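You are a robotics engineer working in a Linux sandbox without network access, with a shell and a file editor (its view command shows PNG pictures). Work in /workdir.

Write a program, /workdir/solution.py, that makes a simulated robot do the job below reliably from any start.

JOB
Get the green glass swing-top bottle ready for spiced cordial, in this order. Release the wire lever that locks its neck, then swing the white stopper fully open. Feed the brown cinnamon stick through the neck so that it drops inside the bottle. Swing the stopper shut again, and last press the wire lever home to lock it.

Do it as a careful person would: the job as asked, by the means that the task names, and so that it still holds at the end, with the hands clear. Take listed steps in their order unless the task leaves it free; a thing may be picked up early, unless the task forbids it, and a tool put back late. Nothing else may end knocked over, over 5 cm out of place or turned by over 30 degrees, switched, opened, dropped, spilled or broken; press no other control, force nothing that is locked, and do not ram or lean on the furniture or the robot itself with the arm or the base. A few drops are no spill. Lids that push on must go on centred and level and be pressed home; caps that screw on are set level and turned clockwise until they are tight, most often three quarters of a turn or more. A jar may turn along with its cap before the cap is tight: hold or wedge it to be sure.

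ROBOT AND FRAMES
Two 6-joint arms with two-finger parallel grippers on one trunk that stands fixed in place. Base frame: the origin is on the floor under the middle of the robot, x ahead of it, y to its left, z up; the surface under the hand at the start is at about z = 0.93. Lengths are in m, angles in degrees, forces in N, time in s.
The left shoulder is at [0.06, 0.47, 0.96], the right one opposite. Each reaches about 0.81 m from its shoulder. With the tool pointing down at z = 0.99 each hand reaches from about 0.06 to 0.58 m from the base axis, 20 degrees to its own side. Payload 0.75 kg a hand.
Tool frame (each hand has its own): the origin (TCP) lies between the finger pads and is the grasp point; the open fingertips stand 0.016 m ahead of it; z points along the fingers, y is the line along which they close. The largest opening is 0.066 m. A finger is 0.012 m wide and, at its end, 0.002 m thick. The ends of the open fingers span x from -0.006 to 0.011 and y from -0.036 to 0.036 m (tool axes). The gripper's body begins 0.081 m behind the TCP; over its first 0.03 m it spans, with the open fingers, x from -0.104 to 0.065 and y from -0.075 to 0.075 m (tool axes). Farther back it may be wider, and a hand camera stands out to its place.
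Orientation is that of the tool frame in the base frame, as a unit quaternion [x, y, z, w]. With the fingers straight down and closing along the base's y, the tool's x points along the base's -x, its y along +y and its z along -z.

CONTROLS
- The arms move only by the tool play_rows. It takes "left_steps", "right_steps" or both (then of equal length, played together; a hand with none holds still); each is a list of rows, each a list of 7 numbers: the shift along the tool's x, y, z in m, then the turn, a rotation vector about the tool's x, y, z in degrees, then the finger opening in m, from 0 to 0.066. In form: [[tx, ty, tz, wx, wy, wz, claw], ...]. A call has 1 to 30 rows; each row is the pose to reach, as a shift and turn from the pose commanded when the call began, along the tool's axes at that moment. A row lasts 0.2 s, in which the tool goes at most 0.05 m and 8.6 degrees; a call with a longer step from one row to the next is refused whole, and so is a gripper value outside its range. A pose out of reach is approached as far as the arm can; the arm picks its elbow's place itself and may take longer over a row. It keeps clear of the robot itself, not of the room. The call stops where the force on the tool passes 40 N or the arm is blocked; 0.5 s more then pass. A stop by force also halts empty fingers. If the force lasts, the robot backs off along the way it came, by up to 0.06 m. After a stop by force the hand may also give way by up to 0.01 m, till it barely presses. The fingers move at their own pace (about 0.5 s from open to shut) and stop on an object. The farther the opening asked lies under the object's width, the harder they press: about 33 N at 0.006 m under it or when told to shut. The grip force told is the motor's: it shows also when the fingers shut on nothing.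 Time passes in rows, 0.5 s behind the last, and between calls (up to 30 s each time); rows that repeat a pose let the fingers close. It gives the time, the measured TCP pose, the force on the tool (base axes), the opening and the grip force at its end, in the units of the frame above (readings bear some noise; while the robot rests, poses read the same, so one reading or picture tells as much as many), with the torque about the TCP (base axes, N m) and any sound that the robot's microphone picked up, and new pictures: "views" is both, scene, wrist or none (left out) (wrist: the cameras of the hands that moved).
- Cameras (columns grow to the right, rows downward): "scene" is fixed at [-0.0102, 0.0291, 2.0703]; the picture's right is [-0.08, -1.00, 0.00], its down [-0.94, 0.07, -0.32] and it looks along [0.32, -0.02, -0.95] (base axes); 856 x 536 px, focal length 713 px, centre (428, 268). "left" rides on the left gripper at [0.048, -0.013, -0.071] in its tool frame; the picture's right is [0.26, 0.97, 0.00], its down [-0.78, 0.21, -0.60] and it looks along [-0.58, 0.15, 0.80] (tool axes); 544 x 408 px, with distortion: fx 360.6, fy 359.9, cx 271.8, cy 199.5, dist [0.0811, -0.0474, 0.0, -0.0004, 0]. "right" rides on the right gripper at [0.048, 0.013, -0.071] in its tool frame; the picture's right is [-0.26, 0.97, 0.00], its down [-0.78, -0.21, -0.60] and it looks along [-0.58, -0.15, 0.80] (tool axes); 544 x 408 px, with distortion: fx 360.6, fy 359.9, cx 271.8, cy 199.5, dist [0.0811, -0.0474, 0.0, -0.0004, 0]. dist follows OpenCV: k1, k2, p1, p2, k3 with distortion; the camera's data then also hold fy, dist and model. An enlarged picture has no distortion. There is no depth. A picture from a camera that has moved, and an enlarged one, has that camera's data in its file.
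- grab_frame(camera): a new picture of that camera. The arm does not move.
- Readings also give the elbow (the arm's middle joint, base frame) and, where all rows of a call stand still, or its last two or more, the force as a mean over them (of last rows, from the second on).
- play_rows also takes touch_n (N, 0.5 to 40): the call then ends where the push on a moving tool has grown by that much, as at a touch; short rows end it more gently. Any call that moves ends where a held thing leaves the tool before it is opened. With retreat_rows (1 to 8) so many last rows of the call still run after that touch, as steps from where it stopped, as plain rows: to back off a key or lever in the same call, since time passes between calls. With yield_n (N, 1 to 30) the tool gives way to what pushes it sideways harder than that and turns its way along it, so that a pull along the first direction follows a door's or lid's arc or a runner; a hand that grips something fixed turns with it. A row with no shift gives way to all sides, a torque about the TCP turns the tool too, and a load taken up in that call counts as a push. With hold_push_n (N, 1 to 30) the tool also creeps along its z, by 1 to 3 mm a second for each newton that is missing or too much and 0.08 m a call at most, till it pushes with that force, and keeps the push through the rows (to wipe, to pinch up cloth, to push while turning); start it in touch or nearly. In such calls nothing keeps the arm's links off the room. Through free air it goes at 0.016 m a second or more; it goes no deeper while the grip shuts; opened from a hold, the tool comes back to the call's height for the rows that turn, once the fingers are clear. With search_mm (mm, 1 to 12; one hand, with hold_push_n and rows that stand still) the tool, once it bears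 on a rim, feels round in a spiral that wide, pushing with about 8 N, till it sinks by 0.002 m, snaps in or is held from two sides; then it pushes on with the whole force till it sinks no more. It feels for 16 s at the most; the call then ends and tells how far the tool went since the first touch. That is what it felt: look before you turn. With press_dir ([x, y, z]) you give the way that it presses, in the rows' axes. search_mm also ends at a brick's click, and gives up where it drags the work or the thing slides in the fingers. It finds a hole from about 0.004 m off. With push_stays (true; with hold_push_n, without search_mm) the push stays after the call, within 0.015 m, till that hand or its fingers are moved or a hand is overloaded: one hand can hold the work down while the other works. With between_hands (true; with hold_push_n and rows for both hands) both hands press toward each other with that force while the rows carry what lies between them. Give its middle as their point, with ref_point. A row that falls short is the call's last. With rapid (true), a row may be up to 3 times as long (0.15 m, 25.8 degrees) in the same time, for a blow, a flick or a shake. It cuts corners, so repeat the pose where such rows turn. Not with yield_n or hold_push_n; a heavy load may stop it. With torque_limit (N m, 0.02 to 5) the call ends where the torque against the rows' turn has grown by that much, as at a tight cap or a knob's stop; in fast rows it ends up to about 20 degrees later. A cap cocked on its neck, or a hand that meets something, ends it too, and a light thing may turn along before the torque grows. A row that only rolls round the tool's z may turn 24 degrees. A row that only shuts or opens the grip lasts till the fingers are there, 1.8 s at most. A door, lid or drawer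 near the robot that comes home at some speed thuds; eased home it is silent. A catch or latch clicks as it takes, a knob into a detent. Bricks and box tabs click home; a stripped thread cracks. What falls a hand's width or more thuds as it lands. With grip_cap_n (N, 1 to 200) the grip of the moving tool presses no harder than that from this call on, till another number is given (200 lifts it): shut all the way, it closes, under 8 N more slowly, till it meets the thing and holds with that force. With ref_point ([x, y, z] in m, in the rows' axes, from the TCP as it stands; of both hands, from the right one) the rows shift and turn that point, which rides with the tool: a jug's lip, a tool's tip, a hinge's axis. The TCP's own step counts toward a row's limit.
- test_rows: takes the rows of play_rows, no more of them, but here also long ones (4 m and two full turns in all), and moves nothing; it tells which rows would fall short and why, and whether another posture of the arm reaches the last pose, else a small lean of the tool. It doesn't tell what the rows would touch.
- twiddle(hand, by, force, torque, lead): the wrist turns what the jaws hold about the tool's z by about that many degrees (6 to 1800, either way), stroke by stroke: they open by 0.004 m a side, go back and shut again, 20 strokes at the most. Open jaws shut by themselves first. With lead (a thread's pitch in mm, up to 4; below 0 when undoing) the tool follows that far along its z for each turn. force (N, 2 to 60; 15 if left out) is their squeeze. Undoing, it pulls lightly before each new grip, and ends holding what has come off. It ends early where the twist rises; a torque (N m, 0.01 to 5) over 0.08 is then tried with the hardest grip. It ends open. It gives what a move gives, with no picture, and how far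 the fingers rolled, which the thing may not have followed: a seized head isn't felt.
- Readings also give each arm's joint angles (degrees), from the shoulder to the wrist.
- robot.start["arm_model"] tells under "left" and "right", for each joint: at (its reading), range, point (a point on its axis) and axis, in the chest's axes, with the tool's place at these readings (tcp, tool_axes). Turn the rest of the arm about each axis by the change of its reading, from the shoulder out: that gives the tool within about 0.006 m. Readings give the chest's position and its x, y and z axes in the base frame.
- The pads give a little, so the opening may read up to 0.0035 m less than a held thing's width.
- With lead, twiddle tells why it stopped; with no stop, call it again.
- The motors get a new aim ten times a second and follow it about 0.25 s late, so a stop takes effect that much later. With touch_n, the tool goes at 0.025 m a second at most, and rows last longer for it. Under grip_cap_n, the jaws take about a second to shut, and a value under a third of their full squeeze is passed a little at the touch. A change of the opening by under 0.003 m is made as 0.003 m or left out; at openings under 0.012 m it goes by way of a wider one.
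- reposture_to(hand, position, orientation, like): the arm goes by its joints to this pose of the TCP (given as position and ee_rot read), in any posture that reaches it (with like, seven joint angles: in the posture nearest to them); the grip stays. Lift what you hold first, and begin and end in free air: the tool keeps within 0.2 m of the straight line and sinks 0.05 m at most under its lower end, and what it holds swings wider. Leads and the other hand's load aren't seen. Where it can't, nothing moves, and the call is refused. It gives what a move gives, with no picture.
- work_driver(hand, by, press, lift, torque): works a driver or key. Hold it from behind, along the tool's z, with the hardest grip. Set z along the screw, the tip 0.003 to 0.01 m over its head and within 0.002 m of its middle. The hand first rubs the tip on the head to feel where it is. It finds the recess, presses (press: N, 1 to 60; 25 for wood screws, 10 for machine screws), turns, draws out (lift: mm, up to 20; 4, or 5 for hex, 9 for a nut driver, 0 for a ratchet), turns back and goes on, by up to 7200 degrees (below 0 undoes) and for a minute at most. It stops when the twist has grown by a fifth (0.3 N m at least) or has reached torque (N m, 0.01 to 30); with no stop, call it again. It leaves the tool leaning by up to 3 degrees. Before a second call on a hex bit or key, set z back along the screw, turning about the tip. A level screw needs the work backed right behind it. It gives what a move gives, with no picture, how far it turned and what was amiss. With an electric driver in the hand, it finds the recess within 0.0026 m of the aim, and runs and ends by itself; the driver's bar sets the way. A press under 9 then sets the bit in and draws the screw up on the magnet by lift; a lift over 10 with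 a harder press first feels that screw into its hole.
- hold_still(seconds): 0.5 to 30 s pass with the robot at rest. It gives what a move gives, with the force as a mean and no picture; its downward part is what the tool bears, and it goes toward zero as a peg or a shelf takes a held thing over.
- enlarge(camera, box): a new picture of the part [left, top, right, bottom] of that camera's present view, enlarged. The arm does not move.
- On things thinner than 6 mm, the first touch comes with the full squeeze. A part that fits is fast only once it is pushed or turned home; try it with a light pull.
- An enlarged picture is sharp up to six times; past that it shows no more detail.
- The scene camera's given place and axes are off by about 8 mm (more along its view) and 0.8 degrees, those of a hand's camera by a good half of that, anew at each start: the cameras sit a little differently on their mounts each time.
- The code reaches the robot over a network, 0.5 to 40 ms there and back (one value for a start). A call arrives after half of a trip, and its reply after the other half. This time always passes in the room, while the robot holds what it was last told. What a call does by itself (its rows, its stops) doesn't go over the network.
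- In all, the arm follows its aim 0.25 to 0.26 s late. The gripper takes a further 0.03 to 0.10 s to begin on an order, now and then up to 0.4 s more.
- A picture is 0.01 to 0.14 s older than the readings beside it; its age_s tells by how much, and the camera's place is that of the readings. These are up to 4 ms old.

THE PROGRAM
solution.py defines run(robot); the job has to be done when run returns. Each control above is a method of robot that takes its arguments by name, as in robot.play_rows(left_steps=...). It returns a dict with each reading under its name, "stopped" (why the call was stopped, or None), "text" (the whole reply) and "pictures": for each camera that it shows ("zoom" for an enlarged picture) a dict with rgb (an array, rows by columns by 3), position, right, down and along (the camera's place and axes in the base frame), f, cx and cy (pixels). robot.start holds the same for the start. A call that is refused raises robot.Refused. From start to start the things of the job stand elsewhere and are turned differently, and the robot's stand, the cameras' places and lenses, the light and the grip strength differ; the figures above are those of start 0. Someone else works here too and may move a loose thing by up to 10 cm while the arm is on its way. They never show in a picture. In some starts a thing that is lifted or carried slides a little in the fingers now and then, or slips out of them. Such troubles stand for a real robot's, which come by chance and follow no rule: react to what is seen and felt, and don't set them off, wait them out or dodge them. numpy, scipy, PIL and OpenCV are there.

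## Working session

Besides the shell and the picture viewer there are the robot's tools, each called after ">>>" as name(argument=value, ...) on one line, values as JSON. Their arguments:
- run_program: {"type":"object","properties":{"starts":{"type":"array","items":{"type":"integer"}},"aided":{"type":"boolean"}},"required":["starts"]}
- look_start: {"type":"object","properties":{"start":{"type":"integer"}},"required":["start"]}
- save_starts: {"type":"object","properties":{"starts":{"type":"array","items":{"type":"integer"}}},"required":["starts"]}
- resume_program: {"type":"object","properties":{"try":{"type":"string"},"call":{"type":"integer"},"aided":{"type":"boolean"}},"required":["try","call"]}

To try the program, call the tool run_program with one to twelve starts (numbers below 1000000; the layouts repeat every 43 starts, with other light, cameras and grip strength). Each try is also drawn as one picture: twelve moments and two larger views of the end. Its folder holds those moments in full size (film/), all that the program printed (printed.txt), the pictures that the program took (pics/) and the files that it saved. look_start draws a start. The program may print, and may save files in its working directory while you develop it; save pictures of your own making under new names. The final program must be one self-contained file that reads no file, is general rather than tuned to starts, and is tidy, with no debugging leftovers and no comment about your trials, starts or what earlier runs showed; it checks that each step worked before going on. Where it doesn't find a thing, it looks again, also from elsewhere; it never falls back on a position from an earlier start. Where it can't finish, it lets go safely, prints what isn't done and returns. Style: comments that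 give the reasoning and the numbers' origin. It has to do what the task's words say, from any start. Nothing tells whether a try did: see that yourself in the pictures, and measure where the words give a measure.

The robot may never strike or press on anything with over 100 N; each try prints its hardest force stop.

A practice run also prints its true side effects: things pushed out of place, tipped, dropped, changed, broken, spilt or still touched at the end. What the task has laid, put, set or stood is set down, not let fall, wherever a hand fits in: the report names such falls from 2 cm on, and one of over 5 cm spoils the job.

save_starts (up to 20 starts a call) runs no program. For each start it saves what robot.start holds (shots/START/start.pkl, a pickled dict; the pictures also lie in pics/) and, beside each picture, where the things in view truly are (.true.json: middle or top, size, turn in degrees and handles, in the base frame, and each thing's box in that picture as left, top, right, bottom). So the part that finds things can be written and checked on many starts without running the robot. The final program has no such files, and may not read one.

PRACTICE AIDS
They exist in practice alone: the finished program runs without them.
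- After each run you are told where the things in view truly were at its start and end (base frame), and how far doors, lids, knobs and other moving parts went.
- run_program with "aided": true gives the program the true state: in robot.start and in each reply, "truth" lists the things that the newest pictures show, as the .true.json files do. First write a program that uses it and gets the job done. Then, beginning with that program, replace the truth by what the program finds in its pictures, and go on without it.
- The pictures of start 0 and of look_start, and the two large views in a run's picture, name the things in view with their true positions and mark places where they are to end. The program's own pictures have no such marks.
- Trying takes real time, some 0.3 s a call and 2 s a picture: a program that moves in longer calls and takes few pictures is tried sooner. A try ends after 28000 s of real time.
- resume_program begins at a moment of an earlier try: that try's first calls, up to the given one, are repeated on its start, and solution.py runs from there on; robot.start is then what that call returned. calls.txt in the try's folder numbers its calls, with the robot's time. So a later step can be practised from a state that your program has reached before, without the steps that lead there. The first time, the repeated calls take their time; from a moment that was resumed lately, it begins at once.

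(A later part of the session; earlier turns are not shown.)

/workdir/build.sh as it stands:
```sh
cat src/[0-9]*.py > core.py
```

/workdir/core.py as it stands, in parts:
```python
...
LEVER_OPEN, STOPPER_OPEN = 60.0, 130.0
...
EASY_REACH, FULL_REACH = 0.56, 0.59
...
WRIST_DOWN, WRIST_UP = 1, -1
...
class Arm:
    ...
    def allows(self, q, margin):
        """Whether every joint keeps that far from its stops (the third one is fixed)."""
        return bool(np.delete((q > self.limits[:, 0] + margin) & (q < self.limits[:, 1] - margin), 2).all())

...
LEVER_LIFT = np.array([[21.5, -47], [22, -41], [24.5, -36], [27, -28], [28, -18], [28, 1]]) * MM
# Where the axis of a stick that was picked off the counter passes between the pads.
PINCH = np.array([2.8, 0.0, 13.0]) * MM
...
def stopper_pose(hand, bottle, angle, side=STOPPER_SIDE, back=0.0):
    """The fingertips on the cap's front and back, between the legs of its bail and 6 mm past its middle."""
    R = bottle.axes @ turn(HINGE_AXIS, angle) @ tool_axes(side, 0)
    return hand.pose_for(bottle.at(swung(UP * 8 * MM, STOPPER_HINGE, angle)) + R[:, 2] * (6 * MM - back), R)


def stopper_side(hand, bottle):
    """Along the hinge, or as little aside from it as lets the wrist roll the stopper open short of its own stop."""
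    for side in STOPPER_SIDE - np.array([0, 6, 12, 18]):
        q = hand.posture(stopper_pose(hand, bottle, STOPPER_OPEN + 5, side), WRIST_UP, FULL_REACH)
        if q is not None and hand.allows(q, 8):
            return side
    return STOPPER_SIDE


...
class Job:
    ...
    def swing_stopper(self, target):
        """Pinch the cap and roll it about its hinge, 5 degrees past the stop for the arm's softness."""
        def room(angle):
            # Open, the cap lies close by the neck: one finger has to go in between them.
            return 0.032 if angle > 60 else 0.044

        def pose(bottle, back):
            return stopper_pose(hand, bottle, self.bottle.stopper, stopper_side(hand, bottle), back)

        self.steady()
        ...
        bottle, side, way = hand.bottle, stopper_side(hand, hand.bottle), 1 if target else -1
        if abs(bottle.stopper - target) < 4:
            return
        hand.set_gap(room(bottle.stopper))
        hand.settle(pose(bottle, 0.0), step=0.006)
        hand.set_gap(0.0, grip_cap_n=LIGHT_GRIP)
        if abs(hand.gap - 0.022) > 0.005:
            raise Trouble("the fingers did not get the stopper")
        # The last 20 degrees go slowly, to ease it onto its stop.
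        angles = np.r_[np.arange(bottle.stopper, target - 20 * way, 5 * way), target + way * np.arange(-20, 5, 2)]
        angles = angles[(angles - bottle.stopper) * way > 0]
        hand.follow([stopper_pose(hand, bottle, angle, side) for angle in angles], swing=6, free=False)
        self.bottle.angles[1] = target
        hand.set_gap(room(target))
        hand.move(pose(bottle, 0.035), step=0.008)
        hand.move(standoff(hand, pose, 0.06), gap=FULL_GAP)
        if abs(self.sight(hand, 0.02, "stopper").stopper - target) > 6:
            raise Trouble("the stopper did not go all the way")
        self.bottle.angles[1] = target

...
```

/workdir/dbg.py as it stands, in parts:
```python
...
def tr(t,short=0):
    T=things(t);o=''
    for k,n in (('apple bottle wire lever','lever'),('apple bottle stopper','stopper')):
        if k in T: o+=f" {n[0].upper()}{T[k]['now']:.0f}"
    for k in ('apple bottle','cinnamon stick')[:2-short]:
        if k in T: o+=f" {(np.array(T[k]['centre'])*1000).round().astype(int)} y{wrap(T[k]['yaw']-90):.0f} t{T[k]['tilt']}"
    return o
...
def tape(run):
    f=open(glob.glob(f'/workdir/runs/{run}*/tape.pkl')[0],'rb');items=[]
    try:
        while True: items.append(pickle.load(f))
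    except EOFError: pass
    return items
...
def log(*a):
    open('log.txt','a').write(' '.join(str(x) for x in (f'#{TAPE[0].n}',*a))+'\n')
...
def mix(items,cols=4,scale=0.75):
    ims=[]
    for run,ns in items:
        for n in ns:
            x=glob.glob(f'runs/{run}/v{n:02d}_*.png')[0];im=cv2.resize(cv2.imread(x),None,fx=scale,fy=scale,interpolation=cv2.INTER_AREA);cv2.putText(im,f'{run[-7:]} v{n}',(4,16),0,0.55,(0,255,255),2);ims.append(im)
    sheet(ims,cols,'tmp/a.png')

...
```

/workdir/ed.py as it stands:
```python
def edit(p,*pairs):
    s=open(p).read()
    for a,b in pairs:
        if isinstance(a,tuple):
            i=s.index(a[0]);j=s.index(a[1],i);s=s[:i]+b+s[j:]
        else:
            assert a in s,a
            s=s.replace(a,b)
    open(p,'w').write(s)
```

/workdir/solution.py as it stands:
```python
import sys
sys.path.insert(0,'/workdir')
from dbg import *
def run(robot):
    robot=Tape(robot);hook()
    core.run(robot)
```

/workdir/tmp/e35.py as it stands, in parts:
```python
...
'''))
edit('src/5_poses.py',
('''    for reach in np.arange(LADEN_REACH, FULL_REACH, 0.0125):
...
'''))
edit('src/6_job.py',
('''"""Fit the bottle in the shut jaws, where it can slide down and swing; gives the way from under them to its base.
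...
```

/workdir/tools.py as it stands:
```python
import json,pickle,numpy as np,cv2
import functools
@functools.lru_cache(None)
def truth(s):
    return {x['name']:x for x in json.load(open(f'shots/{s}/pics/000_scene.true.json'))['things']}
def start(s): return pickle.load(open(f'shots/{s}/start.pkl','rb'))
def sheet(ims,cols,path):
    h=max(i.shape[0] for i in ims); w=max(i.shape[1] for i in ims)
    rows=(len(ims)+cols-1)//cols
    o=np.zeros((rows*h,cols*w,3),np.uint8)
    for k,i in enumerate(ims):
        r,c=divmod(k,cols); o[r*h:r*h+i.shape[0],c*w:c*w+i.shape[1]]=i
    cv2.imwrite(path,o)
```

```bash
cd /workdir; python t26.py 031 | tail -30 | grep -E "joint|r 0.[2-5]|rms" | head -9;python t26.py 031 | tail -1; echo == 14; cut -c1-150 runs/031_start14/log.txt | grep -v "^#[0-9]* [a-z_]*$" | awk '/swing_stopper 0/{f=1} f' | head -34; echo == 112; cut -c1-150 runs/031_start112/log.txt | grep -v "^#[0-9]* [a-z_]*$" | grep -B6 -A8 "a joint" | head -24; echo == 115;  cut -c1-190 runs/031_start115/log.txt | grep -v "^#[0-9]* [a-z_]*$" | grep -B8 -A1 "TROUBLE feed_depth"
```

```text
joint 1 wrist
  r 0.225: neg  0.57 sd 0.13 n 17  pos  0.65 sd 0.19 n 59  extra friction -0.04 sag 0.61
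  r 0.325: neg  1.10 sd 0.10 n 16  pos  0.91 sd 0.37 n 42  extra friction 0.09 sag 1.01
  r 0.375: neg  1.28 sd 0.40 n 29  pos  1.10 sd 0.24 n 64  extra friction 0.09 sag 1.19
  r 0.425: neg  1.40 sd 0.15 n 49  pos  1.25 sd 0.16 n 55  extra friction 0.07 sag 1.32
  r 0.475: neg  1.59 sd 0.15 n 28  pos  1.33 sd 0.18 n 56  extra friction 0.13 sag 1.46
  r 0.525: neg  1.62 sd 0.19 n 21  pos  1.61 sd 0.20 n 24  extra friction 0.01 sag 1.62
joint 1 tcp
  r 0.425: neg  0.75 sd 0.30 n  7  pos  0.80 sd 0.30 n  8  extra friction -0.02 sag 0.77
rms z error of free moves 2.6031281471774714 [ 1.2    3.8   10.112] 1195
== 14
#290 swing_stopper 0.0
#297 v89 d [ 1 -2 -3] [ 515   78 1135] tilt [-1.1  1.3] psi -39 L60 S129 =0.56 |  L59 S130 [ 516   80 1033] y-39 t0
#299 v90 d [ 1  1 -1] [ 515   80 1135] tilt [-0.  -0.3] psi -39 L60 S130 =0.58 |  L59 S130 [ 516   80 1033] y-39 t0
#301 v91 d [-1 -2  0] [ 514   78 1134] tilt [ 1.7 -0.2] psi -40 L60 S130 =0.56 |  L59 S130 [ 516   80 1033] y-39 t0
#313 v92 d [-1  0  0] [ 513   78 1136] tilt [-0.7 -0.1] psi -37 L61 S3 =0.59 |  L59 S3 [ 515   80 1033] y-39 t1
#315 v93 d [ 6 -1  3] [ 519   77 1138] tilt [-1.1  0.1] psi -39 L59 S1 =0.62 |  L59 S2 [ 515   80 1033] y-39 t1
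#320 v94 d [0 2 1] [ 518   79 1139] tilt [-0.5 -0.6] psi -40 L59 S1 =0.62 |  L59 S2 [ 516   80 1033] y-39 t1
#325 heard  click
#329 v95 d [ 1 -1 -1] [ 519   78 1137] tilt [ 0.3 -0.2] psi -42 L2 S1 =0.61 |  L-0 S2 [ 516   80 1033] y-39 t1
#329 come_near left
#335 v96 d [ 1  0 -1] [ 480   70 1129] tilt [-0.3  0.2] psi -44 L0 S1 =0.41 |  L-0 S2 [ 517   81 1032] y-39 t0
#335 bring left  [0.4   0.02  1.136]
#335 stroke left -51.286 [0.515 0.033 1.149] 15.437
#335 take_hold left -51.286
#337 v97 d [  0 -11  19] [ 480   59 1147] tilt [-1.7  0.9] psi -43 L0 S1 =0.52 |  L-0 S2 [ 517   81 1032] y-39 t0
#339 v98 d [2 3 0] [ 484   61 1145] tilt [-0.2 -0. ] psi -43 L1 S1 =0.53 |  L-0 S2 [ 517   81 1032] y-39 t0
#344 v99 d [2 1 1] [ 486   61 1145] tilt [ 0.2 -0.2] psi -43 L0 S1 =0.42 |  L-0 S2 [ 517   81 1032] y-39 t0
#345 carry left -51.286 [0.515 0.033 1.149] 15.437
#347 v100 d [ -2 -10   1] [ 488   59 1149] tilt [ 0.5 -0.9] psi -42 L0 S1 =0.41 |  L-0 S2 [ 517   80 1036] y-38 t1
#347    base [-2.  0.] gap 0.0542 dz 4 hand 4
#349 v101 d [-11  -5   2] [ 486   60 1161] tilt [ 0.2 -0.5] psi -42 L-1 S1 =0.41 |  L-0 S2 [ 516   81 1047] y-38 t0
#349    base [-0.  1.] gap 0.0542 dz 16 hand 15
#351 v102 d [8 8 2] [ 501   50 1166] tilt [0.6 1.6] psi -34 L-1 S1 =0.41 |  L-0 S2 [ 527   64 1050] y-30 t2
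#351    base [ 2. -3.] gap 0.0532 dz 20 hand 21
#353 v103 d [8 8 2] [ 516   36 1162] tilt [0.3 1.3] psi -26 L-0 S1 =0.43 |  L-0 S2 [ 539   47 1045] y-24 t2
#353    base [ 1. -3.] gap 0.0532 dz 17 hand 17
#358 v104 d [ 0 12  2] [ 515   35 1150] tilt [0.1 1.6] psi -26 L-0 S1 =0.43 |  L-0 S2 [ 540   47 1033] y-23 t2
#358    base [ 2. -3.] gap 0.053 dz 5 hand 6
#361 v105 d [-2 -2 -1] [ 512   27 1149] tilt [-0.7 -0.4] psi -26 L-0 S1 =0.42 |  L-0 S2 [ 539   44 1032] y-23 t0
#362 v106 d [0 0 0] [ 513   28 1149] tilt [ 0.1 -0.2] psi -26 L-1 S1 =0.42 |  L-0 S2 [ 539   44 1032] y-23 t0
== 112
#214 v60 d [  8 -10   1] [410 132 935] tilt [3.1 1.1] psi 112 =0.25 |  [413  98 961] y117 t43
#215 v61 d [1 5 4] [ 741 -349  938] tilt [ 1. -0.] psi 179 =0.25 |  [413  98 961] y117 t43
#216 v62 d [-9  5  0] [ 693 -349  934] tilt [ 2.7 -0.7] psi 179 =0.35 |  [413  98 961] y117 t43
#217 v63 d [-8  1 -6] [444 227 928] tilt [-0.6 -6.7] psi 3 =0.48 |  [413  98 961] y117 t43
#217 swing_stopper 0.0
#224 v64 d [  7   2 -26] [ 421   94 1118] tilt [2.3 3.2] psi -40 L58 S129 =0.58 |  L59 S130 [ 412   97 1033] y-41 t0
#224 TROUBLE swing_stopper a joint of the right arm cannot turn that far
#224 TROUBLE shut_stopper a joint of the right arm cannot turn that far
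#228 swing_stopper 0.0
#235 v65 d [-2 -1 -8] [ 421   95 1119] tilt [2.2 2.6] psi -40 L59 S130 =0.55 |  L59 S130 [ 412   97 1033] y-40 t0
#237 v66 d [-2  0  0] [ 420   96 1126] tilt [0.3 0.3] psi -40 L60 S129 =0.53 |  L59 S130 [ 412   97 1033] y-40 t0
#240 v67 d [0 2 0] [ 420   98 1126] tilt [ 0.1 -0.4] psi -39 L60 S130 =0.53 |  L58 S130 [ 412   97 1033] y-40 t0
#247 heard  thud
#252 v68 d [-6  1  4] [ 414   99 1130] tilt [-0.7 -2.5] psi -38 L58 S-1 =0.53 |  L58 S-0 [ 411   96 1033] y-40 t0
#254 v69 d [28 -7  9] [ 441   92 1137] tilt [-1.7  0.6] psi -42 L59 S-1 =0.62 |  L58 S-0 [ 411   96 1033] y-40 t0
#256 v70 d [-2  1  2] [ 438   93 1139] tilt [-0.6  0.1] psi -42 L59 S0 =0.58 |  L58 S-0 [ 411   96 1033] y-40 t0
== 115
```

```bash
cd /workdir && grep -E "^#(30[0-9]|31[0-3]) " runs/031_start14/moves.txt | cut -c1-170; python - <<'E'
from dbg import *
T=tape('031_start14')
for i in range(300,314):
    n,r=T[i];print(i,n,r['right_finger_gap'],r['right_finger_force'],r['right_joint angles'],r.get('heard'),tr(r.get('truth'),1))
import re
for d in sorted(glob.glob('runs/03[01]_start*')+glob.glob('runs/029_start*')):
    L=[l for l in open(d+'/log.txt')]
    k=[i for i,l in enumerate(L) if 'swing_stopper 0' in l][-1:] 
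    if not k: continue
    V=[l for l in L[k[0]:] if re.match(r'#\d+ v\d+ d',l) and '|  L' in l]
    s=[(re.search(r' S(-?\d+) =',l)[1],re.search(r'\|  L\S+ S(-?\d+)',l)[1]) for l in V if re.search(r'\|  L\S+ S(-?\d+)',l) and re.search(r' S(-?\d+) =',l)]
    s=[x for x in s if int(x[1])<60]
    print(d[5:],s[:4], 'thud' if any('thud' in l for l in L[k[0]:k[0]+12]) else '')
E
cut -c1-190 runs/031_start115/log.txt | grep -v "^#[0-9]* [a-z_]*$" | grep -B8 -A1 "sits badly" | head -14
```

```text
#300 r p=[0.4648 0.0783 1.1368] e=[-0.8 -0.2  0.4] gap=0.066 q=[  54.   27.    0.   75.   13.  -12. -144.] sag=[ 0.1  1.  -0.   0.8  0.5  0.3 -0.5] {}
#303 r p=[0.4795 0.0949 1.1337] e=[ 0.4  0.7 -3.4] gap=0.0312 q=[  53.   32.   -0.   69.   -2.  -15. -128.] sag=[ 0.   1.2 -0.   0.8 -0.2  0.4  0.2] {'step': 0.006}
#304 r p=[0.4796 0.0945 1.1359] e=[ 0.5  0.3 -1.2] gap=0.0312 q=[  53.   32.    0.   69.   -2.  -15. -129.] sag=[-0.   1.4 -0.   0.8 -0.6  0.2  0.4] {'step': 0.006}
#305 r p=[0.4801 0.0941 1.1363] e=[ 1.  -0.1 -0.8] gap=0.0312 q=[  53.   32.    0.   69.   -1.  -15. -128.] sag=[-0.1  1.4 -0.   0.7 -0.6  0.5  0.6] {'step': 0.006}
#306 r p=[0.4797 0.0936 1.1387] e=[ 0.6 -0.6  1.6] gap=0.0312 q=[  53.   32.    0.   69.   -1.  -15. -130.] sag=[-0.1  1.4 -0.   0.7  0.   0.3 -0.2] {'step': 0.006}
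#309 r p=[0.5071 0.0706 1.1475] e=[-0.5  0.4  1.9] gap=0.0238 q=[ 53.  31.  -0.  66.  60. -11. -55.] sag=[-0.1  1.4 -0.   0.7  0.   0.3 -0.2] {'swing': 6, 'free': False}
#311 r p=[0.4821 0.0463 1.147 ] e=[ 0.5 -0.2  0.3] gap=0.0438 q=[ 54.  24.  -0.  78.  43. -15. -42.] sag=[-0.1  1.4 -0.   0.7 -0.2  0.1  0.4] {'step': 0.008}
#312 r p=[0.4645 0.0295 1.1319] e=[1.1 0.5 1.2] gap=0.066 q=[ 54.  20.   0.  87.  33. -19. -32.] sag=[-0.2  1.6 -0.   0.4 -0.7  0.   0.7] {'gap': 0.066}
300 play_rows 0.066 0.0 [54.4, 26.9, 0.0, 75.3, 13.2, -12.1, -144.3] None  L59 S130 [ 516   80 1033] y-39 t0
#144    held [-11.5  -0.   14.6] [ 0.99 -0.   -0.11] out 20.6 end [ 0.8 -8.7  6.4] mid [ 1. -9. 41.] [ 1. -4. 35.] b=0.56
#147 v39 d [ 0 -1 -2] [ 410    6 1179] tilt [ -1.9 -57.3] psi 134 =0.41 |  [ 400   12 1172] y91 t98
#147    held [-11.5  -0.   14.6] [ 0.99 -0.   -0.11] out 20.6 end [ 1.  -0.3  5.7] mid [ 1. -0. 41.] [ 1.  5. 35.] b=0.54
#150 enter_mouth  -0.005
#155 v40 d [ 0 -5  5] [ 409   10 1188] tilt [ -1.3 -57.1] psi -106 =0.80 |  [ 400   18 1174] y91 t97
#155    held [-18.8  -0.   15.4] [ 0.99 -0.   -0.11] out 13.3 end [ 0.4  5.2 16.1] mid [ 1.  6. 51.] [ 1. 10. 37.] b=0.44
#156 v41 d [ 1 -5  0] [ 410    7 1191] tilt [ -1.6 -57. ] psi -99 =0.40 |  [ 400   18 1176] y91 t97
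#156    held [-18.8  -0.   15.4] [ 0.99 -0.   -0.11] out 13.3 end [ 1.1 -3.3 16.1] mid [ 1. -3. 51.] [ 1. 10. 39.] b=0.53
#156 TROUBLE enter_mouth the stick sits badly in the fingers
#156 TROUBLE feed_stick the stick sits badly in the fingers
#172 swing_stopper 130.0Traceback (most recent call last):
  File "<stdin>", line 4, in <module>
KeyError: 'right_finger_gap'
```

```bash
cd /workdir && python - <<'E'
from dbg import *
T=tape('031_start14')
for i in range(305,314):
    n,r=T[i];print(i,n,r.get('right_finger_gap'),r.get('right_finger_force'),r.get('right_joint angles'),r.get('heard'),tr(r.get('truth'),1))
import re
for d in sorted(glob.glob('runs/03[01]_start*')+glob.glob('runs/029_start*')):
    L=[l for l in open(d+'/log.txt')]
    k=[i for i,l in enumerate(L) if 'swing_stopper 0' in l][-1:] 
    if not k: continue
    V=[l for l in L[k[0]:] if re.match(r'#\d+ v\d+ d',l) and '|  L' in l]
    s=[(int(re.search(r' S(-?\d+) =',l)[1]),int(re.search(r'\|  L\S+ S(-?\d+)',l)[1])) for l in V if re.search(r'\|  L\S+ S(-?\d+)',l) and re.search(r' S(-?\d+) =',l)]
    s=[x for x in s if x[1]<60]
    print(d[5:],s[:4], 'thud' if any('thud' in l for l in L[k[0]:k[0]+12]) else '')
mix([('031_start14',[91,92,93])],3,0.9)
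E
```

```text
305 play_rows 0.0312 0.0 [53.2, 32.1, 0.0, 69.1, -1.3, -14.6, -128.5] None  L59 S130 [ 516   80 1033] y-39 t0
306 play_rows 0.0312 0.0 [53.3, 31.9, 0.0, 69.2, -0.7, -15.1, -129.6] None  L59 S130 [ 516   80 1033] y-39 t0
307 play_rows 0.0248 12.0 [53.1, 31.9, 0.0, 69.4, -1.5, -15.1, -128.5] None  L59 S130 [ 516   80 1033] y-39 t1
308 play_rows 0.0238 11.8 [53.2, 31.2, 0.0, 65.6, 55.7, -11.4, -58.8] None  L59 S10 [ 515   80 1033] y-39 t1
309 play_rows 0.0238 13.2 [53.0, 31.0, 0.0, 65.6, 59.7, -10.7, -54.9] None  L59 S3 [ 515   80 1033] y-39 t1
310 play_rows 0.0438 0.1 [53.0, 31.0, 0.0, 65.6, 57.7, -10.7, -52.9] None  L59 S3 [ 515   80 1033] y-39 t1
311 play_rows 0.0438 0.1 [53.7, 23.8, 0.0, 77.9, 43.1, -14.7, -41.8] None  L59 S3 [ 515   80 1033] y-39 t1
312 play_rows 0.066 0.2 [54.2, 19.9, 0.0, 87.0, 33.6, -19.2, -32.3] None  L59 S3 [ 515   80 1033] y-39 t1
313 enlarge None None None None  L59 S3 [ 515   80 1033] y-39 t1
029_start0 [(1, 0), (0, 0), (1, 0), (1, 0)] thud
029_start14 [(2, 1), (-1, 1), (0, 1), (0, 0)] thud
029_start20 [(0, 0), (-1, 0), (0, 0), (0, 0)] thud
029_start21 [(4, 0), (0, 0), (1, 0), (0, 0)] thud
029_start25 [(1, 0), (-1, 0), (0, 0), (-1, 0)] thud
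029_start28 [(-3, 0), (0, 0), (0, 0), (0, 0)] thud
029_start30 [(0, 0), (-1, 0), (0, 0), (0, 0)] thud
029_start33 [(-1, 0), (0, 0), (0, 0), (-1, 0)] thud
029_start34 [(1, 0), (-1, 0), (-1, 0), (0, 0)] thud
029_start35 [(1, 0), (0, 0), (0, 0), (0, 0)] thud
029_start5 [(0, 0), (0, 0), (0, 0), (0, 0)] thud
030_start101 [(0, 0), (-1, 0), (0, 0), (-1, 0)] thud
030_start102 [(0, 0), (-1, 0), (0, 0), (0, 0)] thud
030_start104 [(1, 0), (-1, 0), (0, 0), (-1, 0)] thud
030_start105 [(2, 0), (0, 0), (1, 0), (0, 0)] thud
030_start14 [(1, 0), (-2, 0), (0, 0), (-1, 0)] thud
030_start36 [(0, 0), (-2, 0), (0, 0), (0, 0)] thud
030_start57 [(0, 0), (-1, 0), (-1, 0), (0, 0)] thud
030_start60 [(1, 0), (0, 0), (0, 0), (1, 0)] thud
030_start79 [(2, 0), (-1, 0), (0, 0), (0, 0)] thud
030_start80 [(0, 0), (0, 0), (0, 0), (-1, 0)] thud
030_start91 [(0, 0), (-1, 0), (1, 0), (0, 0)] thud
030_start98 [(1, 0), (-1, 0), (0, 0), (0, 0)] thud
031_start105 [(1, 0), (-1, 0), (0, 0), (0, 0)] thud
031_start110 [(0, 0), (-1, 0), (0, 0), (-1, 0)] thud
031_start111 [(1, 0), (0, 0), (0, 0), (0, 0)] thud
031_start112 [(-1, 0), (-1, 0), (0, 0), (0, 0)] thud
031_start113 [(1, 0), (0, 0), (0, 0), (0, 0)] thud
031_start115 [(0, 0), (0, 0), (0, 0), (-1, 0)] thud
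031_start117 [(0, 0), (0, 0), (0, 0), (-1, 0)] thud
031_start118 [(-1, 0), (0, 0), (0, 0), (-1, 0)] thud
031_start124 [(0, 0), (0, 0), (0, 0), (0, 0)] thud
031_start14 [(3, 3), (1, 2), (1, 2), (1, 2)] 
031_start80 [(0, 0), (-1, 0), (0, 0), (0, 0)] thud
031_start91 [(0, 0), (0, 0), (1, 0), (0, 0)] thud
```

View /workdir/tmp/a.png

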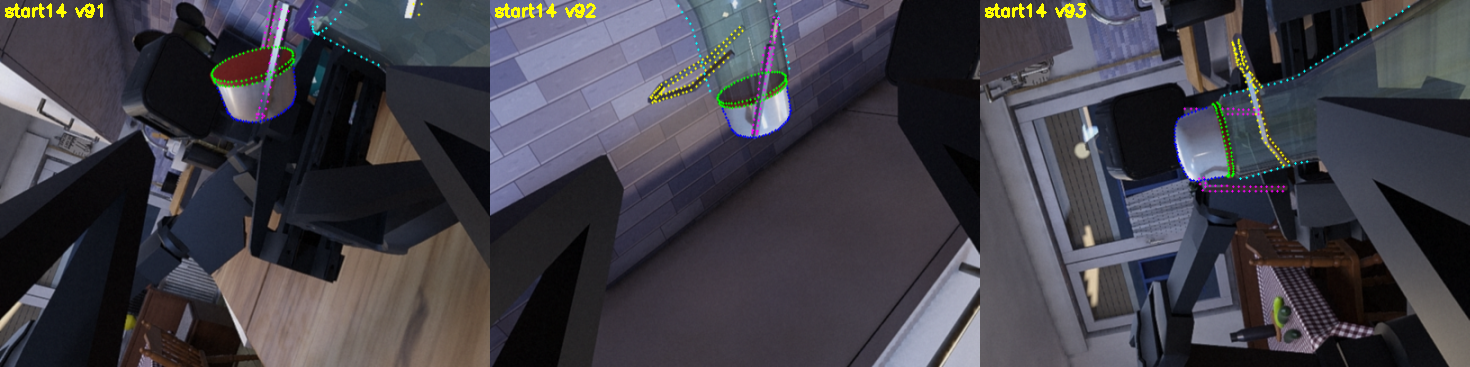

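```bash
cd /workdir && cat > tmp/e36.py <<'E'
from ed import edit
edit('src/5_poses.py',
('''# Where the axis of a stick that was picked''','''# The cap is rolled this far past its stop: its taper has 4 degrees of play in the fingers, the arm as much again.
PAST_STOP = 8.0
# Where the axis of a stick that was picked'''),
('''stopper_pose(hand, bottle, STOPPER_OPEN + 5, side), WRIST_UP, FULL_REACH)
        if q is not None and hand.allows(q, 8):''','''stopper_pose(hand, bottle, STOPPER_OPEN + PAST_STOP, side), WRIST_UP, FULL_REACH)
        if q is not None and hand.allows(q, 5):'''))
edit('src/6_job.py',
('''"""Pinch the cap and roll it about its hinge, 5 degrees past the stop for the arm's softness."""''','''"""Pinch the cap and roll it about its hinge, onto the stop at the angle target."""'''),
('''        # The last 20 degrees go slowly, to ease it onto its stop.
        angles = np.r_[np.arange(bottle.stopper, target - 20 * way, 5 * way), target + way * np.arange(-20, 5, 2)]
''','''        # The last 20 degrees go slowly, to ease it onto its stop.
        slow = target + way * np.arange(-20, PAST_STOP + 1, 2)
        angles = np.r_[np.arange(bottle.stopper, slow[0], 5 * way), slow]
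'''))
E
PYTHONPATH=. python tmp/e36.py && sh build.sh && python -c "import core" && awk 'length>120{print FILENAME": "FNR": "length}' src/*.py; cp solution.py dev_solution.py; cp core.py solution.py; grep -n "print\|open(" solution.py
```

```text
1805:            print(f"Could not {name}: {trouble}.")
1808:            print("Not done: " + "; ".join(name for name, _ in steps[number:]) + ".")
1810:    print("Done.")
```

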